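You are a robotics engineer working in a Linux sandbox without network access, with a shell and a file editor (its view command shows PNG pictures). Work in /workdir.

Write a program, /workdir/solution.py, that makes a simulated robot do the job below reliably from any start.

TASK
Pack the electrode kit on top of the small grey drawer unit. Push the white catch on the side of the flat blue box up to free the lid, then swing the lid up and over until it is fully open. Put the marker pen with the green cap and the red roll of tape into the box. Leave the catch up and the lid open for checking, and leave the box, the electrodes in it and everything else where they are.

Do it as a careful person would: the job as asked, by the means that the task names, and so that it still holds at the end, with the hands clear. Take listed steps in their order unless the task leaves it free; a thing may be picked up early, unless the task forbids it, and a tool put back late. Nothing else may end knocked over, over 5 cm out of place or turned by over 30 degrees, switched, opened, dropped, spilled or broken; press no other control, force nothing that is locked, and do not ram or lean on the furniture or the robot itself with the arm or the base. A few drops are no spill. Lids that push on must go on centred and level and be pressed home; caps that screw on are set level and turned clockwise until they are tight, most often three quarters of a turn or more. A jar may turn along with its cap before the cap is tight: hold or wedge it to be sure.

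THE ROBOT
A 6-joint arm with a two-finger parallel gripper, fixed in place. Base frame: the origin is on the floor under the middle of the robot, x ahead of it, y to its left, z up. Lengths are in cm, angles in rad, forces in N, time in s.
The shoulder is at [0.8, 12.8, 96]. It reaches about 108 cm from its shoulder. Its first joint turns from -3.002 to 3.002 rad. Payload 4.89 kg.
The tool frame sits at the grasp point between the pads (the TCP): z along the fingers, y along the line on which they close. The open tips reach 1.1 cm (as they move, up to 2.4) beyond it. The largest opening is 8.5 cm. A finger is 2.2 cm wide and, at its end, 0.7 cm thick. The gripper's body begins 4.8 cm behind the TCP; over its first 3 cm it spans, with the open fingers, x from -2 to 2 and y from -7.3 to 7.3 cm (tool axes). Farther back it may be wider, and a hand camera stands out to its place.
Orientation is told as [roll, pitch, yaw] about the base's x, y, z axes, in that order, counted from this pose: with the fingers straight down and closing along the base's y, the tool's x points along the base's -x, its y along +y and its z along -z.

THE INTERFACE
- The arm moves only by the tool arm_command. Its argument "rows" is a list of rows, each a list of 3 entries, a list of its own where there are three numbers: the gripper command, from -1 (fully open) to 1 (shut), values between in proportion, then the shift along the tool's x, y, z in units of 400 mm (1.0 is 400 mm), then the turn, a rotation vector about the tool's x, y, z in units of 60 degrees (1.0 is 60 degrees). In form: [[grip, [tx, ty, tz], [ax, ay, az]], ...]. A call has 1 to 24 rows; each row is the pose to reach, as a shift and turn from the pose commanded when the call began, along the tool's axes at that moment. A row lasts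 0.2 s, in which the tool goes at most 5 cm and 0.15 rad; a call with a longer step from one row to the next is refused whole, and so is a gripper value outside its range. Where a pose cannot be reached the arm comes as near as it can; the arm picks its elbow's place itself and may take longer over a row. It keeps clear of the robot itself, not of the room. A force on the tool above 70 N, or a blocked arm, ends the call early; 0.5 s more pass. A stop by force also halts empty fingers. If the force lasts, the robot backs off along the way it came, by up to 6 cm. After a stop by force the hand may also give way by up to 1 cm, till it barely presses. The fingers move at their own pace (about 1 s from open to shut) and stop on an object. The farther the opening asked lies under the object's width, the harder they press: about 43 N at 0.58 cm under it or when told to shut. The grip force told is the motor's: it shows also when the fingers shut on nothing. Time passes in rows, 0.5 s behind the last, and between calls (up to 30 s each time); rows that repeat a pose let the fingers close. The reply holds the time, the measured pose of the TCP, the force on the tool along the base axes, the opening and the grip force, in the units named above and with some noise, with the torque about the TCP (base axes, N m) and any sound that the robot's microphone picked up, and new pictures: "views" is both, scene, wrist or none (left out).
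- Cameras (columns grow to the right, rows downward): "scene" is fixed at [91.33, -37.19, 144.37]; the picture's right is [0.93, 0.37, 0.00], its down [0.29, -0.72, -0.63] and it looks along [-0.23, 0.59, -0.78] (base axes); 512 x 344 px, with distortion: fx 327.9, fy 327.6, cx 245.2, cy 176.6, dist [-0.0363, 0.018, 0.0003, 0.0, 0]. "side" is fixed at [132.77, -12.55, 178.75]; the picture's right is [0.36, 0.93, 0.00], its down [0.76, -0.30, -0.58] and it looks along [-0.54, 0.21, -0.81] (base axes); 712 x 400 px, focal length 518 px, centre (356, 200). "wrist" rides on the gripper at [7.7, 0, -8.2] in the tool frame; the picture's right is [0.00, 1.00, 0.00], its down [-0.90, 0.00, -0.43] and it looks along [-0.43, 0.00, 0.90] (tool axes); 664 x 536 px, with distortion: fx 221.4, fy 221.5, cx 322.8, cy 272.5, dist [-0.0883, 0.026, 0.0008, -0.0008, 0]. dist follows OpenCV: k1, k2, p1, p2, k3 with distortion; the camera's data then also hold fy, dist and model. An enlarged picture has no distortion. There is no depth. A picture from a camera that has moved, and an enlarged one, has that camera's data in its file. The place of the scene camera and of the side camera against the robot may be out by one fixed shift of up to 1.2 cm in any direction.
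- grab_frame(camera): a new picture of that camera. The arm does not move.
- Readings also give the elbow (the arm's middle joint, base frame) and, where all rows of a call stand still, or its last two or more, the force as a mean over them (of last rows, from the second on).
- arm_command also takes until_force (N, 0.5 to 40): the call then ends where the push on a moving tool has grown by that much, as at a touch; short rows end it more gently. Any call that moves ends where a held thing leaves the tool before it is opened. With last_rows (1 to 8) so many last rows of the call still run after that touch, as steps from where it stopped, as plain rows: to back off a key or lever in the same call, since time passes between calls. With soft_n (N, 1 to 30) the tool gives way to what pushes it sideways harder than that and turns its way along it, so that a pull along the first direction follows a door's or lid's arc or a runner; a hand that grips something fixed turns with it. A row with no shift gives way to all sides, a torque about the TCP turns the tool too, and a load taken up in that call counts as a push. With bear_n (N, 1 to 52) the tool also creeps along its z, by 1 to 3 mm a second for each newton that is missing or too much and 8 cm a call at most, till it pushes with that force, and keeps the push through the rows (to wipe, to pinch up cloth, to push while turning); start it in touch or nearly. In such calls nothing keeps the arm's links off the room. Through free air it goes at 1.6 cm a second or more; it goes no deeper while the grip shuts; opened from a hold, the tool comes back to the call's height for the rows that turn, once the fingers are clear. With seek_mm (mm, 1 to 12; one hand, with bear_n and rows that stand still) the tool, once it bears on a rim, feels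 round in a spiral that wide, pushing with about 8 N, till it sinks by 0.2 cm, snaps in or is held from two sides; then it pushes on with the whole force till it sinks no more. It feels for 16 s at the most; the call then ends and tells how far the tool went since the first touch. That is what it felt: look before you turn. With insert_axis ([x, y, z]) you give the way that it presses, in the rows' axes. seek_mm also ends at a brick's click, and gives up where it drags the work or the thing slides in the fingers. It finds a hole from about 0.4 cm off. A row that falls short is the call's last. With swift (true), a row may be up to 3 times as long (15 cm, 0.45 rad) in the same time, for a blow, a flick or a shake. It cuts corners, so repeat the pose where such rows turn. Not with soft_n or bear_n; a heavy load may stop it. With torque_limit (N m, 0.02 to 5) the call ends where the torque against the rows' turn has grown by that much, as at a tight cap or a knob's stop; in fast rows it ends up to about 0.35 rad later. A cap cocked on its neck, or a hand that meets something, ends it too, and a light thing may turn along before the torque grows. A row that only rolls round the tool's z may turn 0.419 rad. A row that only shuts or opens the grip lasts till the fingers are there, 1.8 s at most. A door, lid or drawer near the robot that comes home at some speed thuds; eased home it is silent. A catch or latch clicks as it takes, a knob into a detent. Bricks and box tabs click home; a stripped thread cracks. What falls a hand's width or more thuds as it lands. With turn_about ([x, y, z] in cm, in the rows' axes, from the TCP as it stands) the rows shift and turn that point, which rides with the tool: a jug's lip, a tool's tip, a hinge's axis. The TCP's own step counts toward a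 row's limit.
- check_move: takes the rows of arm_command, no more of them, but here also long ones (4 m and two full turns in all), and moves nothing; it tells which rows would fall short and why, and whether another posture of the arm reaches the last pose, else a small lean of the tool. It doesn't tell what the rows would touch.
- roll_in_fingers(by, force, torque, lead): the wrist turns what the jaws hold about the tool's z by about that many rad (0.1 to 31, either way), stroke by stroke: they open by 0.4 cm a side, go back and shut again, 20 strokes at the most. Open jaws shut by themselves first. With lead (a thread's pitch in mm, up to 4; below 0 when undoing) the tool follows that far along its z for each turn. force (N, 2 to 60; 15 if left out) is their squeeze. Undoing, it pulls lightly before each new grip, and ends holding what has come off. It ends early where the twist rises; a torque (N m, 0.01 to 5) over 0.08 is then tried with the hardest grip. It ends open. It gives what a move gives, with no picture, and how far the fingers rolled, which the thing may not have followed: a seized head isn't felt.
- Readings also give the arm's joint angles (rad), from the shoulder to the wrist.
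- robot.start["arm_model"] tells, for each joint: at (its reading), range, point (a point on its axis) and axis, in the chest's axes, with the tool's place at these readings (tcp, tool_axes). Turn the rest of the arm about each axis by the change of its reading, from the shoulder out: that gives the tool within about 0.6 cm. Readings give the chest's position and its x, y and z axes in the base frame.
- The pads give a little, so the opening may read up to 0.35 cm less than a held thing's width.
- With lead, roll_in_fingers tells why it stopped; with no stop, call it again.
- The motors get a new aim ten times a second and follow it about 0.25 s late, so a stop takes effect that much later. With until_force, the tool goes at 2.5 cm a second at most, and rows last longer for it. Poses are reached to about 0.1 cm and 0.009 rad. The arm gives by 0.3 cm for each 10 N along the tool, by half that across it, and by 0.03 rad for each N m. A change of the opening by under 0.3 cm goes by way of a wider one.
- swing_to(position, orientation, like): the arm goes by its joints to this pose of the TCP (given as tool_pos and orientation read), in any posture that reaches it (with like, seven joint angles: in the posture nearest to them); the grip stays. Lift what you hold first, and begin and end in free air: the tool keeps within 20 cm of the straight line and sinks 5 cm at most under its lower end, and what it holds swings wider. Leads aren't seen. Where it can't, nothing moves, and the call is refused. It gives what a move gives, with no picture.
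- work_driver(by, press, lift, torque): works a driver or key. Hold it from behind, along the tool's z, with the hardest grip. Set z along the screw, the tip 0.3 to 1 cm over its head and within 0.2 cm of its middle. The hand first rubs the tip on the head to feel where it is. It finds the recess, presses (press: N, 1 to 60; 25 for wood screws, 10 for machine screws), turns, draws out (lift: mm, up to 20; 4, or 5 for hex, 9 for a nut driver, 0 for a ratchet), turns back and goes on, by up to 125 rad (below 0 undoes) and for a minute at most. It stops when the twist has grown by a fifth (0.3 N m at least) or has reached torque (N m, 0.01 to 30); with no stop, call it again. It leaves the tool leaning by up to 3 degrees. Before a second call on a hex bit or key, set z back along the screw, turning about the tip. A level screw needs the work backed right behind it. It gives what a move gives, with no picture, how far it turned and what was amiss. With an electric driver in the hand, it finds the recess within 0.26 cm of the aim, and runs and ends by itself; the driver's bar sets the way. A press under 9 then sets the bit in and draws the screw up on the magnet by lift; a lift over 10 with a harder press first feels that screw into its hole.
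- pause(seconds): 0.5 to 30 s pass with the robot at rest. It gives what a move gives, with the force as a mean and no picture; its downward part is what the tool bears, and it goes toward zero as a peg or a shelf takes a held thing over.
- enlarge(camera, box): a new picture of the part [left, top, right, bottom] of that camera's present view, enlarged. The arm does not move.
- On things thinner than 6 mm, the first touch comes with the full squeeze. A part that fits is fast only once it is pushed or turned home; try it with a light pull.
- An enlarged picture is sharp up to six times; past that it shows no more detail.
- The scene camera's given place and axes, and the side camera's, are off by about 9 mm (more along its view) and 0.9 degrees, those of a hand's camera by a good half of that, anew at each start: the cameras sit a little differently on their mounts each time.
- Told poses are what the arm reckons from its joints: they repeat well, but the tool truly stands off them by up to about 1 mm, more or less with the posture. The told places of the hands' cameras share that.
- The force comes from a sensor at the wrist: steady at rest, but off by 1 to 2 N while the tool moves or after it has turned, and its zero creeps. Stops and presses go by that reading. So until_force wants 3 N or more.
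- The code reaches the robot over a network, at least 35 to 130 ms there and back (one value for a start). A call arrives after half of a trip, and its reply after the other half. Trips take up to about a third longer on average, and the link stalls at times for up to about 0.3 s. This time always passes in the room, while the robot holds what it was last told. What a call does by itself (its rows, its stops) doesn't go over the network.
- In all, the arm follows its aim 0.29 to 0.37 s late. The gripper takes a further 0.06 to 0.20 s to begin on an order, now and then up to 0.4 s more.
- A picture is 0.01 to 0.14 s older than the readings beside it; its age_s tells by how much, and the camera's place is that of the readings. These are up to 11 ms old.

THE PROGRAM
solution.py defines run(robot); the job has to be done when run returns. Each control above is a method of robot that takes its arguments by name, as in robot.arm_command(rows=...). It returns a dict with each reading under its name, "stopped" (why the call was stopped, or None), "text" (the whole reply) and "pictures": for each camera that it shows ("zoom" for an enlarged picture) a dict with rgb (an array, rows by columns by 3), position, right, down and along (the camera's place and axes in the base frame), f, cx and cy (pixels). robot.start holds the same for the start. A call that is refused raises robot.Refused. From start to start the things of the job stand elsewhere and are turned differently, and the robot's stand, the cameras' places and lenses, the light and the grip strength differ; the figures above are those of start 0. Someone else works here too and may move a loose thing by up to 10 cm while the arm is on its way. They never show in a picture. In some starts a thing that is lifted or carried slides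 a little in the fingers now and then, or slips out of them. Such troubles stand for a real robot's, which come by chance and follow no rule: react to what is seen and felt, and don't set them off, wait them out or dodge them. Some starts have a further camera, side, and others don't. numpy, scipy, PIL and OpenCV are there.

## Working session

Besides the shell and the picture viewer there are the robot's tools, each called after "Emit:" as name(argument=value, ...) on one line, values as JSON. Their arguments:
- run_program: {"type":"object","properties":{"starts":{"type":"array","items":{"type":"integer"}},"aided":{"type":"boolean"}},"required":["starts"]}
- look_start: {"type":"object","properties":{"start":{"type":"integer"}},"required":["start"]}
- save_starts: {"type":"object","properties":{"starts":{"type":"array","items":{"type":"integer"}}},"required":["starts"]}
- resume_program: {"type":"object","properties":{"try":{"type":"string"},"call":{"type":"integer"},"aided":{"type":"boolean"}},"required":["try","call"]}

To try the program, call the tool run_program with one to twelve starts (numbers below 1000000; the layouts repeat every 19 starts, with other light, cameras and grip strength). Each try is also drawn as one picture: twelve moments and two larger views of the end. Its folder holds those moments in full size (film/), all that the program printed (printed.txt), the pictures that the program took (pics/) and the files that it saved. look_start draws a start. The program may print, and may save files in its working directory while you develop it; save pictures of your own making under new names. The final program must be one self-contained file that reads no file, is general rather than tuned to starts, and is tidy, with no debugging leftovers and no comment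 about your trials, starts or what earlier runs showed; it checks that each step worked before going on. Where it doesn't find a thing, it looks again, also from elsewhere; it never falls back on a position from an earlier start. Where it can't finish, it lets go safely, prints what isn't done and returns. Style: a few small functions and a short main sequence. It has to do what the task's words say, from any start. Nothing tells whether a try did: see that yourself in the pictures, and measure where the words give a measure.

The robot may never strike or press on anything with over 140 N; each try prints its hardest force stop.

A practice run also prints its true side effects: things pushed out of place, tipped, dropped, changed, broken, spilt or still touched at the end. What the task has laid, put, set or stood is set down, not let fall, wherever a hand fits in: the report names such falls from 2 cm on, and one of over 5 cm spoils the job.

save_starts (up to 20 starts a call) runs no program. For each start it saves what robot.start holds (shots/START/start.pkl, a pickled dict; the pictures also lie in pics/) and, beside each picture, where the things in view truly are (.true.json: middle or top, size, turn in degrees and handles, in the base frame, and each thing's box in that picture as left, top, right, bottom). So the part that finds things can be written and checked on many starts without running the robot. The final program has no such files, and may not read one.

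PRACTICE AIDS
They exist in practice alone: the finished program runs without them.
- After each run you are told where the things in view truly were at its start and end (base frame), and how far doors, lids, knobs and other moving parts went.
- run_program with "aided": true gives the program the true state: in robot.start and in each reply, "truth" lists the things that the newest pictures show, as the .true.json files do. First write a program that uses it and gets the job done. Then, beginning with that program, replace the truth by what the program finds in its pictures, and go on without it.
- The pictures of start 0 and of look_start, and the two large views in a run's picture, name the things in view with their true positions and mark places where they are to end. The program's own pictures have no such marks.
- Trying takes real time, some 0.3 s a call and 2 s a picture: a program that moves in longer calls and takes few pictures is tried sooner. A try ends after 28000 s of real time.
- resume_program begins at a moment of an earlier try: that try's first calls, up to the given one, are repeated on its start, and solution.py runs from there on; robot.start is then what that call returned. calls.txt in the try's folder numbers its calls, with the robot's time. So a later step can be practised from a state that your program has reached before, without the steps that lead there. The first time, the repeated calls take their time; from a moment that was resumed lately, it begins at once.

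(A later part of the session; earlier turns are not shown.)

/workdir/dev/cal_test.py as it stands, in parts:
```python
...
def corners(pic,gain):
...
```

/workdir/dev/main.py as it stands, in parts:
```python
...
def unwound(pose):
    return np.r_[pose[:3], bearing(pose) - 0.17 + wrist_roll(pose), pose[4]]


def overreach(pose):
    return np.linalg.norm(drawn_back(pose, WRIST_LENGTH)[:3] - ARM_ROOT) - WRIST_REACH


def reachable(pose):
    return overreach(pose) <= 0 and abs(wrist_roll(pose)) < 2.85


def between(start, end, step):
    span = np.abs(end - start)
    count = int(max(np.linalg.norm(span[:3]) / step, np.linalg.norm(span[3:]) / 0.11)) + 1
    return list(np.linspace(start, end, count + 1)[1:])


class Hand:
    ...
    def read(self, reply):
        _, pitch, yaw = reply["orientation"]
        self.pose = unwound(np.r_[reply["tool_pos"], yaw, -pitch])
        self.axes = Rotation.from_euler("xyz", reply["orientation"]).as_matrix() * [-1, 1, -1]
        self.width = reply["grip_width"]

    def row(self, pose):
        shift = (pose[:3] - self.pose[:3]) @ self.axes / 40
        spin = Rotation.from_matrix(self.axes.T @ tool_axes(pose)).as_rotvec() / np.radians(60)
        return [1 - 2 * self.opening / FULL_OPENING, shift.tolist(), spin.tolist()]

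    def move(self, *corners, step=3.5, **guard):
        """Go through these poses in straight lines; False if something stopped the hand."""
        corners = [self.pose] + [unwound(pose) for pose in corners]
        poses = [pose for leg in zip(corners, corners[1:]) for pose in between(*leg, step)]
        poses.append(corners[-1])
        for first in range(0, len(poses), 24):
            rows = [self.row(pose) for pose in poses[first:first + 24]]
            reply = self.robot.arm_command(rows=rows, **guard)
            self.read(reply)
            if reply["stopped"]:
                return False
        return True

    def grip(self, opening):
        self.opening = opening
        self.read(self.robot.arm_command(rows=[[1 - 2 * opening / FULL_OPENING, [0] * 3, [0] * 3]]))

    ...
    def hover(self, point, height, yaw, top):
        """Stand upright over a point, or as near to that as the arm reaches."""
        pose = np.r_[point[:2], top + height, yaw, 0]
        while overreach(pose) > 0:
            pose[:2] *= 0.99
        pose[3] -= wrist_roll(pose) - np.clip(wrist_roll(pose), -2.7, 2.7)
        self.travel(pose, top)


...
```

Emit:
run_program(starts=[3,10,4,5,6,7], aided=true)

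```text
start 3: the program ran to its end; ended at 119 s after 53 calls; force stops 0; side effects: none; picture: runs/010_start3/film.png
truly, at the start (base frame, cm): electrode box catch middle [75.2, 33.0, 65.6], turned to -0.0 degrees (shut 0.0, open 90.0); electrode box lid middle [76.2, 23.2, 64.6], turned to -0.0 degrees (shut 0.0, open 105.0); marker pen middle [59.0, 7.1, 60.9], turned -45.0 degrees; electrode box middle [75.7, 23.7, 62.5], turned 47.0 degrees; insulating tape middle [97.4, 8.6, 60.9], turned 153.0 degrees
truly, at the end (base frame, cm): electrode box catch middle [75.6, 33.1, 65.6], turned to 88.8 degrees (shut 0.0, open 90.0); electrode box lid middle [83.6, 16.5, 71.4], turned to 105.0 degrees (shut 0.0, open 105.0); marker pen middle [73.2, 23.1, 61.3], turned -133.0 degrees; electrode box middle [76.2, 23.4, 62.5], turned 47.0 degrees; insulating tape middle [97.4, 8.6, 60.9], turned 153.0 degrees; lid middle [90.4, -0.1, 70.6], turned -45.0 degrees; washing soda tub middle [90.4, -0.1, 65.4], turned -45.0 degrees; stapler arm middle [97.4, 23.9, 64.1], turned to -0.0 degrees (shut 0.0, open 9.0); stapler middle [97.5, 24.0, 61.6], turned -135.0 degrees; snap electrode middle [85.4, 26.8, 60.8], turned 47.0 degrees; snap electrode middle [83.3, 25.6, 60.8], turned 47.0 degrees; snap electrode middle [82.9, 28.8, 60.8], turned 47.0 degrees; snap electrode middle [80.9, 27.6, 60.8], turned 47.0 degrees; snap electrode middle [80.5, 30.7, 60.8], turned 47.0 degrees; snap electrode middle [78.4, 29.5, 60.8], turned 47.0 degrees; filed card middle [126.9, -1.8, 80.5], turned -49.0 degrees
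truly, parts that move: electrode box catch turns from 0 (shut) to 90 (open) degrees: -0 at the start, -0 to 88.8 on the way, 88.8 at the end; electrode box lid turns from 0 (shut) to 105 (open) degrees: -0 at the start, -0 to 105 on the way, 105 at the end; stapler arm turns from 0 (shut) to 9 (open) degrees: -0 at the start, -0 to -0 on the way, -0 at the end; top drawer unit drawer slides from 0 (shut) to 455 (open) mm: 0 at the start, 0 to 0 on the way, 0 at the end; middle drawer unit drawer slides from 0 (shut) to 455 (open) mm: 0 at the start, 0 to 0 on the way, 0 at the end
Stopped: row 1 steps farther than a row can; nothing moved.
Not done: the tape is not in the box.

start 10: the program ran to its end; ended at 145 s after 65 calls; force stops 0; side effects: none; picture: runs/010_start10/film.png
truly, at the start (base frame, cm): electrode box catch middle [56.5, -45.9, 65.6], turned to -0.0 degrees (shut 0.0, open 90.0); electrode box lid middle [57.2, -55.8, 64.6], turned to -0.0 degrees (shut 0.0, open 105.0); marker pen middle [48.4, -37.1, 60.9], turned -84.0 degrees; electrode box middle [56.7, -55.3, 62.5], turned 45.0 degrees; insulating tape middle [48.3, -80.5, 60.9], turned 152.0 degrees; lid middle [43.1, -70.0, 70.6], turned -135.0 degrees
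truly, at the end (base frame, cm): electrode box catch middle [56.8, -45.9, 65.6], turned to 89.4 degrees (shut 0.0, open 90.0); electrode box lid middle [64.2, -62.7, 71.4], turned to 105.0 degrees (shut 0.0, open 105.0); marker pen middle [53.7, -56.1, 61.3], turned -134.0 degrees; electrode box middle [57.0, -55.6, 62.5], turned 45.0 degrees; insulating tape middle [57.5, -59.5, 61.3], turned -154.0 degrees; lid middle [43.1, -70.0, 70.6], turned -135.0 degrees; snap electrode middle [61.8, -51.6, 60.8], turned 45.0 degrees; snap electrode middle [59.5, -49.5, 60.8], turned 45.0 degrees; snap electrode middle [64.2, -53.6, 60.8], turned 45.0 degrees; snap electrode middle [61.6, -48.4, 60.8], turned 45.0 degrees; snap electrode middle [63.9, -50.4, 60.8], turned 45.0 degrees; snap electrode middle [66.3, -52.5, 60.8], turned 45.0 degrees; washing soda tub middle [43.1, -70.0, 65.4], turned -135.0 degrees; stapler arm middle [67.1, -77.0, 64.1], turned to -0.0 degrees (shut 0.0, open 9.0); stapler middle [67.2, -77.1, 61.6], turned 135.0 degrees; top drawer unit drawer middle [46.9, -56.8, 50.3], slid to 0.0 (shut 0.0, open 45.5)
truly, parts that move: electrode box catch turns from 0 (shut) to 90 (open) degrees: -0 at the start, -0 to 89.5 on the way, 89.4 at the end; electrode box lid turns from 0 (shut) to 105 (open) degrees: -0 at the start, -0 to 105 on the way, 105 at the end; stapler arm turns from 0 (shut) to 9 (open) degrees: -0 at the start, -0 to -0 on the way, -0 at the end; top drawer unit drawer slides from 0 (shut) to 455 (open) mm: 0 at the start, 0 to 0 on the way, 0 at the end; middle drawer unit drawer slides from 0 (shut) to 455 (open) mm: 0 at the start, 0 to 0 on the way, 0 at the end
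Done: the catch and the lid are open, and the marker pen and the tape are in the box.

start 4: the program ran to its end; ended at 144 s after 65 calls; force stops 0; side effects: none; picture: runs/010_start4/film.png
truly, at the start (base frame, cm): electrode box catch middle [73.2, 7.4, 65.6], turned to -0.0 degrees (shut 0.0, open 90.0); electrode box lid middle [83.0, 8.8, 64.6], turned to -0.0 degrees (shut 0.0, open 105.0); marker pen middle [77.3, -4.2, 60.9], turned -56.0 degrees; electrode box middle [82.6, 8.2, 62.5], turned 139.0 degrees; insulating tape middle [89.8, -15.1, 60.9], turned 108.0 degrees
truly, at the end (base frame, cm): electrode box catch middle [73.3, 7.7, 65.6], turned to 88.8 degrees (shut 0.0, open 90.0); electrode box lid middle [89.6, 16.2, 71.4], turned to 105.0 degrees (shut 0.0, open 105.0); marker pen middle [83.6, 5.3, 61.3], turned -41.0 degrees; electrode box middle [83.0, 8.6, 62.5], turned 139.0 degrees; insulating tape middle [87.1, 9.3, 61.3], turned -158.0 degrees; snap electrode middle [78.7, 13.1, 60.8], turned 139.0 degrees; snap electrode middle [76.8, 10.6, 60.8], turned 139.0 degrees; snap electrode middle [80.6, 15.6, 60.8], turned 139.0 degrees; snap electrode middle [75.5, 12.6, 60.8], turned 139.0 degrees; snap electrode middle [77.4, 15.1, 60.8], turned 139.0 degrees; snap electrode middle [79.3, 17.6, 60.8], turned 139.0 degrees; lid middle [100.9, -8.3, 70.6], turned -45.0 degrees; washing soda tub middle [100.9, -8.3, 65.4], turned -45.0 degrees; stapler arm middle [107.9, 15.7, 64.1], turned to -0.0 degrees (shut 0.0, open 9.0); stapler middle [108.0, 15.8, 61.6], turned -135.0 degrees; top drawer unit drawer middle [92.1, 4.4, 50.3], slid to 0.0 (shut 0.0, open 45.5)
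truly, parts that move: electrode box catch turns from 0 (shut) to 90 (open) degrees: -0 at the start, -0 to 88.8 on the way, 88.8 at the end; electrode box lid turns from 0 (shut) to 105 (open) degrees: -0 at the start, -0 to 105 on the way, 105 at the end; stapler arm turns from 0 (shut) to 9 (open) degrees: -0 at the start, -0 to -0 on the way, -0 at the end; top drawer unit drawer slides from 0 (shut) to 455 (open) mm: 0 at the start, 0 to 0 on the way, 0 at the end; middle drawer unit drawer slides from 0 (shut) to 455 (open) mm: 0 at the start, 0 to 0 on the way, 0 at the end; left supply cupboard door turns from 0 (shut) to 108 (open) degrees: 0 at the start, 0 to 0 on the way, 0 at the end
Done: the catch and the lid are open, and the marker pen and the tape are in the box.

start 5: the program ran to its end; ended at 142 s after 65 calls; force stops 0; side effects: none; picture: runs/010_start5/film.png
truly, at the start (base frame, cm): electrode box catch middle [78.0, 10.8, 65.6], turned to -0.0 degrees (shut 0.0, open 90.0); electrode box lid middle [87.9, 11.5, 64.6], turned to -0.0 degrees (shut 0.0, open 105.0); marker pen middle [76.9, -0.3, 60.9], turned -17.0 degrees; electrode box middle [87.4, 11.0, 62.5], turned 135.0 degrees; insulating tape middle [84.3, -9.9, 60.9], turned -161.0 degrees
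truly, at the end (base frame, cm): electrode box catch middle [78.1, 11.2, 65.6], turned to 89.5 degrees (shut 0.0, open 90.0); electrode box lid middle [94.8, 18.7, 71.4], turned to 105.0 degrees (shut 0.0, open 105.0); marker pen middle [88.1, 8.2, 61.3], turned -44.0 degrees; electrode box middle [87.8, 11.5, 62.5], turned 135.0 degrees; insulating tape middle [91.7, 12.0, 61.3], turned -129.0 degrees; lid middle [102.6, -2.5, 70.6], turned -49.0 degrees; snap electrode middle [83.7, 16.3, 60.8], turned 135.0 degrees; snap electrode middle [81.7, 13.9, 60.8], turned 135.0 degrees; snap electrode middle [85.8, 18.7, 60.8], turned 135.0 degrees; snap electrode middle [80.6, 16.1, 60.8], turned 135.0 degrees; snap electrode middle [82.6, 18.4, 60.8], turned 135.0 degrees; snap electrode middle [84.6, 20.8, 60.8], turned 135.0 degrees; washing soda tub middle [102.6, -2.5, 65.4], turned -49.0 degrees; stapler arm middle [109.1, 21.4, 64.1], turned to -0.0 degrees (shut 0.0, open 9.0); stapler middle [109.2, 21.5, 61.6], turned -135.0 degrees; top drawer unit drawer middle [92.1, 4.4, 50.3], slid to 0.0 (shut 0.0, open 45.5)
truly, parts that move: electrode box catch turns from 0 (shut) to 90 (open) degrees: -0 at the start, -0 to 89.5 on the way, 89.5 at the end; electrode box lid turns from 0 (shut) to 105 (open) degrees: -0 at the start, -0 to 105 on the way, 105 at the end; stapler arm turns from 0 (shut) to 9 (open) degrees: -0 at the start, -0 to -0 on the way, -0 at the end; top drawer unit drawer slides from 0 (shut) to 455 (open) mm: 0 at the start, 0 to 0 on the way, 0 at the end; middle drawer unit drawer slides from 0 (shut) to 455 (open) mm: 0 at the start, 0 to 0 on the way, 0 at the end
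Done: the catch and the lid are open, and the marker pen and the tape are in the box.

start 6: the program ran to its end; ended at 164 s after 77 calls; force stops 0; side effects: none; picture: runs/010_start6/film.png
truly, at the start (base frame, cm): electrode box catch middle [68.2, 11.4, 65.6], turned to -0.0 degrees (shut 0.0, open 90.0); electrode box lid middle [78.1, 11.5, 64.6], turned to -0.0 degrees (shut 0.0, open 105.0); marker pen middle [67.9, -5.2, 60.9], turned 128.0 degrees; electrode box middle [77.5, 11.0, 62.5], turned 131.0 degrees; insulating tape middle [82.0, -15.3, 60.9], turned -46.0 degrees
truly, at the end (base frame, cm): electrode box catch middle [68.2, 11.8, 65.6], turned to 89.1 degrees (shut 0.0, open 90.0); electrode box lid middle [85.4, 18.0, 71.4], turned to 105.0 degrees (shut 0.0, open 105.0); marker pen middle [78.2, 8.3, 61.3], turned 131.0 degrees; electrode box middle [77.9, 11.3, 62.5], turned 131.0 degrees; insulating tape middle [81.9, 11.4, 61.3], turned -12.0 degrees; lid middle [95.0, -2.6, 70.6], turned -45.0 degrees; snap electrode middle [74.2, 16.4, 60.8], turned 131.0 degrees; snap electrode middle [72.0, 14.2, 60.8], turned 131.0 degrees; snap electrode middle [76.4, 18.6, 60.8], turned 131.0 degrees; snap electrode middle [71.0, 16.4, 60.8], turned 131.0 degrees; snap electrode middle [73.2, 18.6, 60.8], turned 131.0 degrees; snap electrode middle [75.4, 20.8, 60.8], turned 131.0 degrees; washing soda tub middle [95.0, -2.6, 65.4], turned -45.0 degrees; stapler arm middle [101.9, 21.3, 64.1], turned to -0.0 degrees (shut 0.0, open 9.0); stapler middle [102.0, 21.4, 61.6], turned -135.0 degrees; top drawer unit drawer middle [85.0, 4.4, 50.3], slid to 0.0 (shut 0.0, open 45.5)
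truly, parts that move: electrode box catch turns from 0 (shut) to 90 (open) degrees: -0 at the start, -0 to 89.2 on the way, 89.1 at the end; electrode box lid turns from 0 (shut) to 105 (open) degrees: -0 at the start, -0 to 105 on the way, 105 at the end; stapler arm turns from 0 (shut) to 9 (open) degrees: -0 at the start, -0 to -0 on the way, -0 at the end; top drawer unit drawer slides from 0 (shut) to 455 (open) mm: 0 at the start, 0 to 0 on the way, 0 at the end; middle drawer unit drawer slides from 0 (shut) to 455 (open) mm: 0 at the start, 0 to 0 on the way, 0 at the end; left supply cupboard door turns from 0 (shut) to 108 (open) degrees: 0 at the start, 0 to 0 on the way, 0 at the end
Done: the catch and the lid are open, and the marker pen and the tape are in the box.

start 7: the program ran to its end; ended at 170 s after 75 calls; force stops 0; side effects: none; picture: runs/010_start7/film.png
truly, at the start (base frame, cm): electrode box catch middle [73.1, 11.0, 65.6], turned to -0.0 degrees (shut 0.0, open 90.0); electrode box lid middle [81.8, 15.8, 64.6], turned to -0.0 degrees (shut 0.0, open 105.0); marker pen middle [62.5, 4.1, 60.9], turned 104.0 degrees; electrode box middle [81.5, 15.2, 62.5], turned 160.0 degrees; insulating tape middle [92.3, -11.5, 60.9], turned 2.0 degrees
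truly, at the end (base frame, cm): electrode box catch middle [73.1, 11.4, 65.6], turned to 88.6 degrees (shut 0.0, open 90.0); electrode box lid middle [85.4, 25.1, 71.4], turned to 105.0 degrees (shut 0.0, open 105.0); marker pen middle [83.5, 13.0, 61.3], turned 160.0 degrees; electrode box middle [81.9, 15.6, 62.5], turned 160.0 degrees; insulating tape middle [85.5, 17.7, 61.3], turned 78.0 degrees; lid middle [97.0, -0.6, 70.6], turned -45.0 degrees; snap electrode middle [76.3, 18.3, 60.8], turned 160.0 degrees; snap electrode middle [75.4, 15.4, 60.8], turned 160.0 degrees; snap electrode middle [77.1, 21.3, 60.8], turned 160.0 degrees; snap electrode middle [73.5, 16.8, 60.8], turned 160.0 degrees; snap electrode middle [74.3, 19.8, 60.8], turned 160.0 degrees; snap electrode middle [75.2, 22.8, 60.8], turned 160.0 degrees; washing soda tub middle [97.0, -0.6, 65.4], turned -45.0 degrees; stapler arm middle [104.0, 23.4, 64.1], turned to -0.0 degrees (shut 0.0, open 9.0); stapler middle [104.1, 23.5, 61.6], turned -135.0 degrees; top drawer unit drawer middle [85.0, 4.4, 50.3], slid to 0.0 (shut 0.0, open 45.5)
truly, parts that move: electrode box catch turns from 0 (shut) to 90 (open) degrees: -0 at the start, -0 to 88.6 on the way, 88.6 at the end; electrode box lid turns from 0 (shut) to 105 (open) degrees: -0 at the start, -0 to 105 on the way, 105 at the end; stapler arm turns from 0 (shut) to 9 (open) degrees: -0 at the start, -0 to -0 on the way, -0 at the end; top drawer unit drawer slides from 0 (shut) to 455 (open) mm: 0 at the start, 0 to 0 on the way, 0 at the end; middle drawer unit drawer slides from 0 (shut) to 455 (open) mm: 0 at the start, 0 to 0 on the way, 0 at the end; left supply cupboard door turns from 0 (shut) to 108 (open) degrees: 0 at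 the start, 0 to 0 on the way, 0 at the end
Done: the catch and the lid are open, and the marker pen and the tape are in the box.
```

```bash
cd /workdir; tail -16 runs/010_start3/log.txt | cut -c1-200; tail -5 runs/010_start3/calls.txt | cut -c1-400; for s in 6 7; do echo == $s; sed -n '/^open_lid/,$p' runs/010_start$s/log.txt | grep -v "find blue\|find yellow\|find red 288" | cut -c1-130 | head -42; done
```

```text
   find green 140 0.72 [73.34, 23.06, 59.97, 226.96] 0.3s
   find red 48 0.4 [102.79, 24.18, 59.97, 1.23] 0.1s
look_at_box [76.8, 23.0, 59.97, 316.59] lid 102 catch 92 contents 562  
      TRUTH filed card [125.5, -12.4, 80.5] -38.0 0
    #49 t114.1 n11 [94.35, 8.57, 89.94] [0.007, 0.092] F[-7.5, -4.8, 2.9] w8.52  
      TRUTH filed card [126.9, -1.8, 80.5] -49.0 0
      TRUTH filed card [125.5, -12.4, 80.5] -38.0 0
   find green 140 0.22 [74.5, 33.51, 59.97, 119.52] 0.2s
   find red 48 0.89 [97.37, 8.55, 59.97, 25.71] 0.2s
   find yellow 192 0.8 [90.57, -0.03, 59.97, 244.2] 0.3s
   find red 288 0.96 [97.36, 23.73, 59.97, 45.86] 0.2s
search ['tape'] True 0.9s
choose_hold ['tape'] [[2.12, 1.24, 2.93, 1.75, -0.37], 1.7] 0.3s
      TRUTH filed card [126.9, -1.8, 80.5] -49.0 0
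    #51 t118.0 n24 [93.94, 11.41, 88.36] [0.111, 0.773] F[-9.7, -7.6, 4.7] w8.52  ['out of reach, approached as far as the arm can: row 8 (row 8: joint 3 at its end (1 is at the shoulder); short by 0.
    #52 t119.2 n2 [93.92, 11.4, 88.29] [0.113, 0.773] F[-9.3, -7.2, 5.1] w8.52  
48 109.9 s enlarge
49 114.1 s arm_command
50 114.2 s enlarge
51 118.0 s arm_command
52 119.2 s arm_command
== 6
open_lid [] None 0.0s
    #29 t67.7 n4 [80.62, 13.87, 85.01] [-0.607, 0.726] F[-0.6, 0.7, -0.2] w0.0  
    #30 t70.2 n9 [77.3, 11.01, 90.01] [0.0, 0.721] F[-0.3, -0.1, 1.0] w8.51  
   find green 140 0.0 None 0.0s
   find red 48 0.42 [110.17, 26.0, 59.98, 11.43] 0.2s
look_at_box [78.33, 11.88, 59.98, 41.21] lid 102 catch 94 contents 163  
    #32 t74.3 n11 [67.75, -5.55, 89.99] [0.002, -0.082] F[-0.2, 0.4, 2.1] w8.51  
   find green 140 0.75 [67.75, -5.4, 59.98, 127.34] 0.2s
   find red 48 0.92 [81.95, -15.4, 59.98, 187.11] 0.1s
search ['marker pen'] True 0.8s
choose_hold ['marker pen'] [[0.0, 0.0, 2.69, 3.14, 0.0], 1.7] 0.0s
    #34 t78.4 n13 [67.77, -5.41, 74.6] [-0.003, -0.916] F[0.3, 1.9, 3.1] w8.51  
   find green 140 0.67 [67.81, -5.39, 59.98, 127.51] 0.7s
    #36 t80.9 n1 [67.78, -5.41, 74.62] [-0.003, -0.916] F[0.1, 1.9, 2.9] w3.31  
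      TRUTH marker pen [75.3, -4.4, 60.8] 132.0 48
    #37 t82.2 n3 [67.81, -5.43, 68.67] [0.0, -0.917] F[0.0, 1.7, 3.1] w3.31  
      TRUTH marker pen [77.1, -4.5, 60.9] 139.0 18
    #38 t85.4 n13 [67.76, -5.35, 62.67] [0.0, -0.917] F[0.4, 0.1, 0.1] w3.31 6 
    #39 t86.7 n1 [67.76, -5.35, 62.67] [0.0, -0.917] F[0.4, 0.1, 0.0] w0.0  
    #40 t88.1 n1 [67.76, -5.35, 62.67] [0.0, -0.917] F[0.0, 0.1, 0.0] w3.28  
pick ['marker pen'] None 0.8s
    #41 t90.4 n8 [67.76, -5.37, 84.98] [-0.002, -0.917] F[0.0, -0.1, -0.7] w3.28  
    #42 t94.7 n18 [77.54, 11.2, 90.03] [0.0, 0.717] F[0.0, -1.6, -2.1] w8.51  
   find green 140 0.73 [76.99, -4.69, 59.98, 139.08] 0.5s
   find red 48 0.43 [109.9, 25.86, 59.98, 112.72] 0.2s
look_at_box [78.36, 11.82, 59.98, 41.5] lid 102 catch 92 contents 160  
    #44 t99.1 n11 [77.06, -4.69, 89.96] [-0.003, -0.054] F[0.1, -0.8, -1.6] w8.51  
   find green 140 0.75 [76.96, -4.69, 59.98, 139.28] 0.3s
   find red 48 0.92 [81.95, -15.39, 59.98, 240.99] 0.2s
search ['marker pen'] True 0.8s
choose_hold ['marker pen'] [[-1.79, 0.0, 2.81, 3.14, -0.12], 1.7] 0.0s
    #46 t103.1 n12 [79.41, -6.88, 74.64] [0.122, -0.712] F[-0.3, 0.1, 0.2] w8.51  
   find green 140 0.73 [77.0, -4.68, 59.98, 139.12] 0.7s
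    #48 t105.6 n1 [79.41, -6.89, 74.65] [0.122, -0.712] F[-0.3, 0.3, 0.3] w3.24  
    #49 t106.9 n3 [78.88, -6.38, 68.78] [0.122, -0.717] F[-0.2, 0.5, -0.1] w3.24  
    #50 t110.3 n14 [78.39, -5.85, 62.84] [0.124, -0.71] F[0.2, -0.4, -0.3] w3.24 6 
      TRUTH marker pen [77.0, -4.5, 60.9] 139.0 17
    #51 t111.6 n1 [78.39, -5.85, 62.84] [0.124, -0.71] F[-0.1, -0.4, -0.3] w1.67  
pick ['marker pen'] [-1.79, 0.0, 2.81, 3.14, -0.12] 0.8s
choose_spot ['marker pen'] [79.32, 6.81, 63.19, -0.85, -0.12] 0.1s
      TRUTH marker pen [78.6, 7.8, 66.8] 131.0 18
    #52 t114.6 n11 [79.78, 6.35, 68.69] [0.117, -0.852] F[0.4, -0.1, -0.7] w1.67  
== 7
open_lid [] None 0.0s
    #29 t68.9 n4 [83.21, 19.05, 84.93] [-0.613, 1.206] F[-0.1, -0.6, -0.6] w0.0  
    #30 t72.6 n9 [81.68, 15.02, 90.06] [-0.002, 1.202] F[1.5, -0.3, -0.8] w8.53  
   find green 140 0.41 [60.16, 12.77, 59.96, 285.14] 0.3s
   find red 48 0.33 [108.55, 24.89, 59.96, 10.06] 0.1s
look_at_box [82.05, 16.19, 59.96, 69.44] lid 105 catch 88 contents 173  
    #32 t77.9 n14 [62.2, 3.99, 90.01] [0.007, 0.063] F[2.3, 0.6, -2.1] w8.53  
   find green 140 0.76 [62.27, 3.94, 59.96, 103.7] 0.3s
   find red 48 0.22 [92.1, -11.96, 59.96, 16.89] 0.2s
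search ['marker pen'] True 0.9s
choose_hold ['marker pen'] [[0.0, 0.0, 2.69, 3.14, 0.0], 1.7] 0.1s
    #34 t83.2 n18 [62.36, 3.93, 74.67] [-0.002, -1.33] F[2.5, 0.3, -1.3] w8.53  
   find green 140 0.68 [62.3, 4.03, 59.96, 103.77] 0.5s
    #36 t85.6 n1 [62.34, 3.93, 74.68] [-0.002, -1.33] F[2.1, 0.3, -1.8] w3.33  
    #37 t86.9 n3 [62.32, 4.0, 68.58] [-0.002, -1.33] F[2.5, 0.7, -2.2] w3.33  
    #38 t90.2 n13 [62.29, 4.05, 62.7] [-0.002, -1.33] F[0.0, 0.1, -0.2] w3.33 6 
      TRUTH marker pen [62.4, 4.1, 60.9] 104.0 0
    #39 t91.8 n1 [62.29, 4.05, 62.7] [-0.002, -1.33] F[0.1, 0.1, -0.2] w1.69  
pick ['marker pen'] [0.0, 0.0, 2.69, 3.14, 0.0] 0.6s
choose_spot ['marker pen'] [83.57, 12.84, 63.05, -0.36, 0.0] 0.1s
      TRUTH marker pen [83.7, 12.9, 69.3] 159.0 1
    #40 t96.2 n18 [83.61, 12.81, 71.07] [0.003, -0.361] F[-0.4, -0.1, 0.8] w1.64  
carry ['marker pen'] True 0.0s
measure_hold ['marker pen'] [0.1, -0.0, 2.69, 3.14, 0.0] 0.2s
choose_spot ['marker pen'] [83.48, 12.88, 63.05, -0.36, 0.0] 0.1s
      TRUTH marker pen [83.5, 12.9, 66.9] 159.0 0
    #42 t98.1 n4 [83.5, 12.84, 68.71] [-0.002, -0.361] F[-0.1, 0.0, 0.6] w1.64  
carry ['marker pen'] True 0.0s
      TRUTH marker pen [83.5, 13.0, 62.4] 160.0 0
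    #43 t100.8 n10 [83.46, 12.84, 64.21] [0.005, -0.353] F[-0.2, -0.2, -0.1] w1.64 4 
      TRUTH marker pen [83.5, 13.0, 61.3] 160.0 0
    #44 t103.7 n13 [83.47, 12.92, 63.12] [-0.002, -0.356] F[-0.2, -0.5, 0.4] w1.64 4 ["stopped in row 12: the force on the tool ch
set_down [] True 0.0s
put_in_box ['marker pen'] None 0.4s
    #45 t105.0 n1 [83.47, 12.92, 63.12] [-0.002, -0.365] F[-0.1, 0.0, -0.3] w2.24  
    #46 t107.4 n8 [83.4, 12.86, 84.96] [-0.002, -0.365] F[-0.4, 0.4, 0.3] w2.24  
    #47 t111.7 n18 [81.73, 15.22, 89.89] [-0.005, 1.218] F[-0.6, -0.6, 1.4] w8.48  
   find green 140 0.73 [83.54, 12.85, 59.96, 158.75] 0.3s
   find red 48 0.31 [106.77, 23.45, 59.96, 160.55] 0.1s
look_at_box [82.16, 16.3, 59.96, 69.32] lid 102 catch 92 contents 429  
      TRUTH filed card [130.5, -5.3, 80.5] -49.0 0
    #49 t117.1 n16 [91.95, -11.98, 90.03] [0.0, -0.128] F[0.3, 0.8, 0.5] w8.48  
```

```bash
cd /workdir && python3 - <<'EOF'
s=open('dev/main.py').read()
s=s.replace('''def reachable(pose):''','''def pulled_in(pose):
    while overreach(pose) > 0.3:
        pose = pose * [0.997, 0.997, 1, 1, 1]
    return pose


def reachable(pose):''')
old=s[s.index('        corners = [self.pose] + [unwound'):s.index('    def grip(self')]
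s=s.replace(old,'''        corners = [self.pose] + [unwound(pose) for pose in corners]
        legs = [pose for leg in zip(corners, corners[1:]) for pose in between(*leg, step)]
        poses = [pulled_in(pose) for pose in [self.pose] * self.askew + legs + corners[-1:]]
        for first in range(0, len(poses), 24):
            rows = [self.row(pose) for pose in poses[first:first + 24]]
            reply = self.robot.arm_command(rows=rows, **guard)
            self.read(reply)
            if reply["stopped"]:
                return False
        return True

''')
s=s.replace('''        _, pitch, yaw = reply["orientation"]
''','''        roll, pitch, yaw = reply["orientation"]
        self.askew = abs(roll) > 0.02
''')
s=s.replace('''        while overreach(pose) > 0:
            pose[:2] *= 0.99
        pose[3] -=''','''        pose[3] -=''')
s=s.replace("pose = np.r_[point[:2], top + height, yaw, 0]","pose = pulled_in(np.r_[point[:2], top + height, yaw, 0])")
open('dev/main.py','w').write(s)
EOF
cat dev/main.py dev/shim.py > solution.py; python3 -c "import solution"
```

```text
(no output)
```

Emit:
run_program(starts=[3,8,9,11,12,13,14,15], aided=true)

```text
start 3: the program ran to its end; ended at 157 s after 68 calls; force stops 0; side effects: none; picture: runs/011_start3/film.png
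truly, at the start (base frame, cm): electrode box catch middle [75.2, 33.0, 65.6], turned to -0.0 degrees (shut 0.0, open 90.0); electrode box lid middle [76.2, 23.2, 64.6], turned to -0.0 degrees (shut 0.0, open 105.0); marker pen middle [59.0, 7.1, 60.9], turned -45.0 degrees; electrode box middle [75.7, 23.7, 62.5], turned 47.0 degrees; insulating tape middle [97.4, 8.6, 60.9], turned 153.0 degrees
truly, at the end (base frame, cm): electrode box catch middle [75.5, 33.1, 65.6], turned to 88.7 degrees (shut 0.0, open 90.0); electrode box lid middle [83.5, 16.6, 71.4], turned to 105.0 degrees (shut 0.0, open 105.0); marker pen middle [73.0, 23.2, 61.3], turned -133.0 degrees; electrode box middle [76.1, 23.4, 62.5], turned 47.0 degrees; insulating tape middle [77.0, 19.3, 61.3], turned 134.0 degrees; snap electrode middle [80.7, 27.6, 60.8], turned 47.0 degrees; snap electrode middle [78.3, 29.5, 60.8], turned 47.0 degrees; snap electrode middle [83.2, 25.6, 60.8], turned 47.0 degrees; snap electrode middle [80.4, 30.7, 60.8], turned 47.0 degrees; snap electrode middle [82.8, 28.8, 60.8], turned 47.0 degrees; snap electrode middle [85.2, 26.8, 60.8], turned 47.0 degrees; stapler arm middle [97.4, 23.9, 64.1], turned to -0.0 degrees (shut 0.0, open 9.0); lid middle [90.4, -0.1, 70.6], turned -45.0 degrees; stapler middle [97.5, 24.0, 61.6], turned -135.0 degrees; washing soda tub middle [90.4, -0.1, 65.4], turned -45.0 degrees; top drawer unit drawer middle [81.5, 8.0, 50.3], slid to 0.0 (shut 0.0, open 45.5)
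truly, parts that move: electrode box catch turns from 0 (shut) to 90 (open) degrees: -0 at the start, -0 to 88.7 on the way, 88.7 at the end; electrode box lid turns from 0 (shut) to 105 (open) degrees: -0 at the start, -0 to 105 on the way, 105 at the end; stapler arm turns from 0 (shut) to 9 (open) degrees: -0 at the start, -0 to -0 on the way, -0 at the end; top drawer unit drawer slides from 0 (shut) to 455 (open) mm: 0 at the start, 0 to 0 on the way, 0 at the end; middle drawer unit drawer slides from 0 (shut) to 455 (open) mm: 0 at the start, 0 to 0 on the way, 0 at the end
Done: the catch and the lid are open, and the marker pen and the tape are in the box.

start 8: the program ran to its end; ended at 150 s after 66 calls; force stops 0; side effects: none; picture: runs/011_start8/film.png
truly, at the start (base frame, cm): electrode box catch middle [84.8, 34.9, 65.6], turned to -0.0 degrees (shut 0.0, open 90.0); electrode box lid middle [85.8, 25.0, 64.6], turned to -0.0 degrees (shut 0.0, open 105.0); marker pen middle [68.1, 12.9, 60.9], turned 73.0 degrees; electrode box middle [85.3, 25.5, 62.5], turned 47.0 degrees; insulating tape middle [83.1, -11.7, 60.9], turned -37.0 degrees
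truly, at the end (base frame, cm): electrode box catch middle [85.1, 34.6, 65.6], turned to 88.5 degrees (shut 0.0, open 90.0); electrode box lid middle [93.3, 18.2, 71.4], turned to 105.0 degrees (shut 0.0, open 105.0); marker pen middle [82.8, 24.1, 61.3], turned 48.0 degrees; electrode box middle [85.8, 24.9, 62.5], turned 48.0 degrees; insulating tape middle [86.4, 20.9, 61.3], turned -80.0 degrees; snap electrode middle [90.4, 29.2, 60.8], turned 48.0 degrees; snap electrode middle [87.9, 31.1, 60.8], turned 48.0 degrees; snap electrode middle [92.8, 27.2, 60.8], turned 48.0 degrees; stapler arm middle [100.2, 19.6, 64.1], turned to -0.0 degrees (shut 0.0, open 9.0); snap electrode middle [90.0, 32.3, 60.8], turned 48.0 degrees; snap electrode middle [92.4, 30.4, 60.8], turned 48.0 degrees; snap electrode middle [94.9, 28.5, 60.8], turned 48.0 degrees; stapler middle [100.3, 19.7, 61.6], turned -135.0 degrees; lid middle [93.3, -4.3, 70.6], turned -45.0 degrees; washing soda tub middle [93.3, -4.3, 65.4], turned -45.0 degrees; top drawer unit drawer middle [88.6, 8.0, 50.3], slid to 0.0 (shut 0.0, open 45.5)
truly, parts that move: electrode box catch turns from 0 (shut) to 90 (open) degrees: -0 at the start, -0 to 88.5 on the way, 88.5 at the end; electrode box lid turns from 0 (shut) to 105 (open) degrees: -0 at the start, -0 to 105 on the way, 105 at the end; stapler arm turns from 0 (shut) to 9 (open) degrees: -0 at the start, -0 to -0 on the way, -0 at the end; top drawer unit drawer slides from 0 (shut) to 455 (open) mm: 0 at the start, 0 to 0 on the way, 0 at the end; middle drawer unit drawer slides from 0 (shut) to 455 (open) mm: 0 at the start, 0 to 0 on the way, 0 at the end; left supply cupboard door turns from 0 (shut) to 108 (open) degrees: 0 at the start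, 0 to 0 on the way, 0 at the end
Done: the catch and the lid are open, and the marker pen and the tape are in the box.

start 9: the program ran to its end; ended at 144 s after 65 calls; force stops 0; side effects: none; picture: runs/011_start9/film.png
truly, at the start (base frame, cm): electrode box catch middle [72.3, 13.0, 65.6], turned to -0.0 degrees (shut 0.0, open 90.0); electrode box lid middle [82.2, 12.9, 64.6], turned to -0.0 degrees (shut 0.0, open 105.0); marker pen middle [70.6, 3.0, 60.9], turned -68.0 degrees; electrode box middle [81.6, 12.4, 62.5], turned 130.0 degrees; insulating tape middle [89.9, -15.9, 60.9], turned 143.0 degrees
truly, at the end (base frame, cm): electrode box catch middle [72.5, 13.7, 65.6], turned to 89.0 degrees (shut 0.0, open 90.0); electrode box lid middle [89.9, 19.5, 71.4], turned to 105.0 degrees (shut 0.0, open 105.0); marker pen middle [82.3, 9.8, 61.3], turned -50.0 degrees; electrode box middle [82.2, 13.0, 62.5], turned 130.0 degrees; insulating tape middle [86.3, 13.2, 61.3], turned 174.0 degrees; lid middle [95.2, -2.5, 70.6], turned -45.0 degrees; snap electrode middle [78.6, 18.2, 60.8], turned 130.0 degrees; snap electrode middle [76.4, 16.0, 60.8], turned 130.0 degrees; snap electrode middle [80.9, 20.3, 60.8], turned 130.0 degrees; snap electrode middle [75.4, 18.2, 60.8], turned 130.0 degrees; snap electrode middle [77.7, 20.4, 60.8], turned 130.0 degrees; snap electrode middle [80.0, 22.6, 60.8], turned 130.0 degrees; washing soda tub middle [95.2, -2.5, 65.4], turned -45.0 degrees; stapler arm middle [102.1, 21.4, 64.1], turned to -0.0 degrees (shut 0.0, open 9.0); stapler middle [102.2, 21.5, 61.6], turned -135.0 degrees; top drawer unit drawer middle [92.1, 4.4, 50.3], slid to 0.0 (shut 0.0, open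 45.5)
truly, parts that move: electrode box catch turns from 0 (shut) to 90 (open) degrees: -0 at the start, -0 to 89 on the way, 89 at the end; electrode box lid turns from 0 (shut) to 105 (open) degrees: -0 at the start, -0 to 105 on the way, 105 at the end; stapler arm turns from 0 (shut) to 9 (open) degrees: -0 at the start, -0 to -0 on the way, -0 at the end; top drawer unit drawer slides from 0 (shut) to 455 (open) mm: 0 at the start, 0 to 0 on the way, 0 at the end; middle drawer unit drawer slides from 0 (shut) to 455 (open) mm: 0 at the start, 0 to 0 on the way, 0 at the end; left supply cupboard door turns from 0 (shut) to 108 (open) degrees: 0 at the start, 0 to 0 on the way, 0 at the end
Done: the catch and the lid are open, and the marker pen and the tape are in the box.

start 11: the program ran to its end; ended at 145 s after 65 calls; force stops 0; side effects: none; picture: runs/011_start11/film.png
truly, at the start (base frame, cm): electrode box catch middle [75.4, 11.6, 65.6], turned to -0.0 degrees (shut 0.0, open 90.0); electrode box lid middle [85.1, 13.5, 64.6], turned to -0.0 degrees (shut 0.0, open 105.0); marker pen middle [76.2, -1.4, 60.9], turned -33.0 degrees; electrode box middle [84.6, 12.9, 62.5], turned 142.0 degrees; insulating tape middle [90.1, -14.8, 60.9], turned -39.0 degrees
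truly, at the end (base frame, cm): electrode box catch middle [75.6, 11.8, 65.6], turned to 87.5 degrees (shut 0.0, open 90.0); electrode box lid middle [91.3, 21.4, 71.4], turned to 105.0 degrees (shut 0.0, open 105.0); marker pen middle [86.0, 10.2, 61.3], turned -37.0 degrees; electrode box middle [85.2, 13.3, 62.5], turned 143.0 degrees; insulating tape middle [89.3, 14.3, 61.3], turned 37.0 degrees; lid middle [97.3, -4.7, 70.6], turned -45.0 degrees; snap electrode middle [80.6, 17.6, 60.8], turned 143.0 degrees; snap electrode middle [78.9, 15.0, 60.8], turned 143.0 degrees; snap electrode middle [82.3, 20.2, 60.8], turned 143.0 degrees; snap electrode middle [77.5, 16.9, 60.8], turned 143.0 degrees; snap electrode middle [79.2, 19.5, 60.8], turned 143.0 degrees; snap electrode middle [80.9, 22.1, 60.8], turned 143.0 degrees; stapler arm middle [104.3, 19.3, 64.1], turned to -0.0 degrees (shut 0.0, open 9.0); washing soda tub middle [97.3, -4.7, 65.4], turned -45.0 degrees; stapler middle [104.4, 19.4, 61.6], turned -135.0 degrees; top drawer unit drawer middle [88.6, 8.0, 50.3], slid to 0.0 (shut 0.0, open 45.5)
truly, parts that move: electrode box catch turns from 0 (shut) to 90 (open) degrees: -0 at the start, -0 to 87.6 on the way, 87.5 at the end; electrode box lid turns from 0 (shut) to 105 (open) degrees: -0 at the start, -0 to 105 on the way, 105 at the end; stapler arm turns from 0 (shut) to 9 (open) degrees: -0 at the start, -0 to -0 on the way, -0 at the end; top drawer unit drawer slides from 0 (shut) to 455 (open) mm: 0 at the start, 0 to 0 on the way, 0 at the end; middle drawer unit drawer slides from 0 (shut) to 455 (open) mm: 0 at the start, 0 to 0 on the way, 0 at the end; left supply cupboard door turns from 0 (shut) to 108 (open) degrees: 0 at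 the start, 0 to 0 on the way, 0 at the end
Done: the catch and the lid are open, and the marker pen and the tape are in the box.

start 12: the program ran to its end; ended at 204 s after 85 calls; force stops 0; side effects: none; picture: runs/011_start12/film.png
truly, at the start (base frame, cm): electrode box catch middle [81.8, 27.3, 65.6], turned to -0.0 degrees (shut 0.0, open 90.0); electrode box lid middle [83.6, 17.5, 64.6], turned to -0.0 degrees (shut 0.0, open 105.0); marker pen middle [73.4, 3.1, 60.9], turned 167.0 degrees; electrode box middle [83.0, 18.0, 62.5], turned 51.0 degrees; insulating tape middle [86.3, -11.9, 60.9], turned 7.0 degrees
truly, at the end (base frame, cm): electrode box catch middle [82.1, 27.0, 65.6], turned to 87.9 degrees (shut 0.0, open 90.0); electrode box lid middle [91.5, 11.3, 71.4], turned to 105.0 degrees (shut 0.0, open 105.0); marker pen middle [80.3, 16.5, 61.3], turned -127.0 degrees; electrode box middle [83.5, 17.5, 62.5], turned 52.0 degrees; insulating tape middle [84.4, 13.4, 61.3], turned -47.0 degrees; lid middle [94.3, 3.8, 70.6], turned -45.0 degrees; snap electrode middle [87.8, 22.0, 60.8], turned 52.0 degrees; snap electrode middle [85.2, 23.7, 60.8], turned 52.0 degrees; snap electrode middle [90.3, 20.3, 60.8], turned 52.0 degrees; snap electrode middle [87.1, 25.1, 60.8], turned 52.0 degrees; snap electrode middle [89.7, 23.4, 60.8], turned 52.0 degrees; snap electrode middle [92.3, 21.7, 60.8], turned 52.0 degrees; washing soda tub middle [94.3, 3.8, 65.4], turned -45.0 degrees; stapler arm middle [101.3, 27.8, 64.1], turned to -0.0 degrees (shut 0.0, open 9.0); stapler middle [101.4, 27.9, 61.6], turned -135.0 degrees; top drawer unit drawer middle [85.0, 11.5, 50.3], slid to 0.0 (shut 0.0, open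 45.5)
truly, parts that move: electrode box catch turns from 0 (shut) to 90 (open) degrees: -0 at the start, -0 to 88 on the way, 87.9 at the end; electrode box lid turns from 0 (shut) to 105 (open) degrees: -0 at the start, -0 to 105 on the way, 105 at the end; stapler arm turns from 0 (shut) to 9 (open) degrees: -0 at the start, -0 to -0 on the way, -0 at the end; top drawer unit drawer slides from 0 (shut) to 455 (open) mm: 0 at the start, 0 to 0 on the way, 0 at the end; middle drawer unit drawer slides from 0 (shut) to 455 (open) mm: 0 at the start, 0 to 0 on the way, 0 at the end; left supply cupboard door turns from 0 (shut) to 108 (open) degrees: 0 at the start, 0 to 0 on the way, 0 at the end
Done: the catch and the lid are open, and the marker pen and the tape are in the box.

start 13: the program ran to its end; ended at 150 s after 67 calls; force stops 0; side effects: none; picture: runs/011_start13/film.png
truly, at the start (base frame, cm): electrode box catch middle [81.9, 24.2, 65.6], turned to -0.0 degrees (shut 0.0, open 90.0); electrode box lid middle [82.7, 14.3, 64.6], turned to -0.0 degrees (shut 0.0, open 105.0); marker pen middle [76.6, -9.3, 60.9], turned 136.0 degrees; electrode box middle [82.2, 14.8, 62.5], turned 46.0 degrees; insulating tape middle [83.9, -19.4, 60.9], turned 71.0 degrees
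truly, at the end (base frame, cm): electrode box catch middle [82.1, 23.9, 65.6], turned to 87.8 degrees (shut 0.0, open 90.0); electrode box lid middle [90.0, 7.3, 71.4], turned to 105.0 degrees (shut 0.0, open 105.0); marker pen middle [79.7, 13.4, 61.3], turned 47.0 degrees; electrode box middle [82.6, 14.2, 62.5], turned 47.0 degrees; insulating tape middle [83.1, 10.3, 61.3], turned 25.0 degrees; snap electrode middle [87.3, 18.4, 60.8], turned 47.0 degrees; snap electrode middle [84.9, 20.3, 60.8], turned 47.0 degrees; snap electrode middle [89.7, 16.4, 60.8], turned 47.0 degrees; snap electrode middle [87.0, 21.5, 60.8], turned 47.0 degrees; snap electrode middle [89.4, 19.6, 60.8], turned 47.0 degrees; snap electrode middle [91.8, 17.6, 60.8], turned 47.0 degrees; stapler arm middle [102.4, 14.7, 64.1], turned to -0.0 degrees (shut 0.0, open 9.0); lid middle [95.5, -9.2, 70.6], turned -45.0 degrees; stapler middle [102.5, 14.8, 61.6], turned -135.0 degrees; washing soda tub middle [95.5, -9.2, 65.4], turned -45.0 degrees; top drawer unit drawer middle [85.0, -2.6, 50.3], slid to 0.0 (shut 0.0, open 45.5)
truly, parts that move: electrode box catch turns from 0 (shut) to 90 (open) degrees: -0 at the start, -0 to 87.8 on the way, 87.8 at the end; electrode box lid turns from 0 (shut) to 105 (open) degrees: -0 at the start, -0 to 105 on the way, 105 at the end; stapler arm turns from 0 (shut) to 9 (open) degrees: -0 at the start, -0 to -0 on the way, -0 at the end; top drawer unit drawer slides from 0 (shut) to 455 (open) mm: 0 at the start, 0 to 0 on the way, 0 at the end; middle drawer unit drawer slides from 0 (shut) to 455 (open) mm: 0 at the start, 0 to 0 on the way, 0 at the end; left supply cupboard door turns from 0 (shut) to 108 (open) degrees: 0 at the start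, 0 to 0 on the way, 0 at the end
Done: the catch and the lid are open, and the marker pen and the tape are in the box.

start 14: the program ran to its end; ended at 159 s after 67 calls; force stops 0; side effects: none; picture: runs/011_start14/film.png
truly, at the start (base frame, cm): electrode box catch middle [86.8, 32.7, 65.6], turned to -0.0 degrees (shut 0.0, open 90.0); electrode box lid middle [86.0, 22.8, 64.6], turned to -0.0 degrees (shut 0.0, open 105.0); marker pen middle [83.7, -11.2, 60.9], turned 135.0 degrees; electrode box middle [85.6, 23.3, 62.5], turned 37.0 degrees; insulating tape middle [91.7, -7.3, 60.9], turned 175.0 degrees
truly, at the end (base frame, cm): electrode box catch middle [87.1, 32.6, 65.6], turned to 88.5 degrees (shut 0.0, open 90.0); electrode box lid middle [92.1, 14.9, 71.4], turned to 105.0 degrees (shut 0.0, open 105.0); marker pen middle [82.6, 22.9, 61.3], turned -142.0 degrees; electrode box middle [86.0, 22.9, 62.5], turned 37.0 degrees; insulating tape middle [85.8, 18.9, 61.3], turned 136.0 degrees; snap electrode middle [91.2, 26.2, 60.8], turned 37.0 degrees; snap electrode middle [89.2, 28.6, 60.8], turned 37.0 degrees; snap electrode middle [93.3, 23.8, 60.8], turned 37.0 degrees; snap electrode middle [91.5, 29.4, 60.8], turned 37.0 degrees; snap electrode middle [93.5, 27.0, 60.8], turned 37.0 degrees; snap electrode middle [95.5, 24.7, 60.8], turned 37.0 degrees; lid middle [101.2, 3.6, 70.6], turned -45.0 degrees; stapler arm middle [108.2, 27.5, 64.1], turned to -0.0 degrees (shut 0.0, open 9.0); washing soda tub middle [101.2, 3.6, 65.4], turned -45.0 degrees; stapler middle [108.3, 27.6, 61.6], turned -135.0 degrees; top drawer unit drawer middle [88.6, 8.0, 50.3], slid to 0.0 (shut 0.0, open 45.5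)
truly, parts that move: electrode box catch turns from 0 (shut) to 90 (open) degrees: -0 at the start, -0 to 88.5 on the way, 88.5 at the end; electrode box lid turns from 0 (shut) to 105 (open) degrees: -0 at the start, -0 to 105 on the way, 105 at the end; stapler arm turns from 0 (shut) to 9 (open) degrees: -0 at the start, -0 to -0 on the way, -0 at the end; top drawer unit drawer slides from 0 (shut) to 455 (open) mm: 0 at the start, 0 to 0 on the way, 0 at the end; middle drawer unit drawer slides from 0 (shut) to 455 (open) mm: 0 at the start, 0 to 0 on the way, 0 at the end; left supply cupboard door turns from 0 (shut) to 108 (open) degrees: 0 at the start, 0 to 0 on the way, 0 at the end
Done: the catch and the lid are open, and the marker pen and the tape are in the box.

start 15: the program ran to its end; ended at 147 s after 65 calls; force stops 0; side effects: none; picture: runs/011_start15/film.png
truly, at the start (base frame, cm): electrode box catch middle [67.7, 19.6, 65.6], turned to -0.0 degrees (shut 0.0, open 90.0); electrode box lid middle [77.6, 19.0, 64.6], turned to -0.0 degrees (shut 0.0, open 105.0); marker pen middle [74.6, -0.8, 60.9], turned -50.0 degrees; electrode box middle [77.1, 18.5, 62.5], turned 127.0 degrees; insulating tape middle [85.1, -12.0, 60.9], turned -12.0 degrees
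truly, at the end (base frame, cm): electrode box catch middle [68.0, 19.9, 65.6], turned to 88.0 degrees (shut 0.0, open 90.0); electrode box lid middle [85.6, 25.1, 71.4], turned to 105.0 degrees (shut 0.0, open 105.0); marker pen middle [77.7, 15.6, 61.3], turned -52.0 degrees; electrode box middle [77.7, 18.9, 62.5], turned 128.0 degrees; insulating tape middle [82.0, 18.9, 61.3], turned 79.0 degrees; lid middle [90.4, 2.2, 70.6], turned -45.0 degrees; snap electrode middle [74.3, 24.1, 60.8], turned 128.0 degrees; snap electrode middle [72.0, 22.1, 60.8], turned 128.0 degrees; snap electrode middle [76.6, 26.2, 60.8], turned 128.0 degrees; snap electrode middle [71.1, 24.3, 60.8], turned 128.0 degrees; snap electrode middle [73.5, 26.4, 60.8], turned 128.0 degrees; snap electrode middle [75.8, 28.4, 60.8], turned 128.0 degrees; washing soda tub middle [90.4, 2.2, 65.4], turned -45.0 degrees; stapler arm middle [97.4, 26.1, 64.1], turned to -0.0 degrees (shut 0.0, open 9.0); stapler middle [97.5, 26.2, 61.6], turned -135.0 degrees; top drawer unit drawer middle [85.0, 11.5, 50.3], slid to 0.0 (shut 0.0, open 45.5)
truly, parts that move: electrode box catch turns from 0 (shut) to 90 (open) degrees: -0 at the start, -0 to 88 on the way, 88 at the end; electrode box lid turns from 0 (shut) to 105 (open) degrees: -0 at the start, -0 to 105 on the way, 105 at the end; stapler arm turns from 0 (shut) to 9 (open) degrees: -0 at the start, -0 to -0 on the way, -0 at the end; top drawer unit drawer slides from 0 (shut) to 455 (open) mm: 0 at the start, 0 to 0 on the way, 0 at the end; middle drawer unit drawer slides from 0 (shut) to 455 (open) mm: 0 at the start, 0 to 0 on the way, 0 at the end; left supply cupboard door turns from 0 (shut) to 108 (open) degrees: 0 at the start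, 0 to 0 on the way, 0 at the end
Done: the catch and the lid are open, and the marker pen and the tape are in the box.
```

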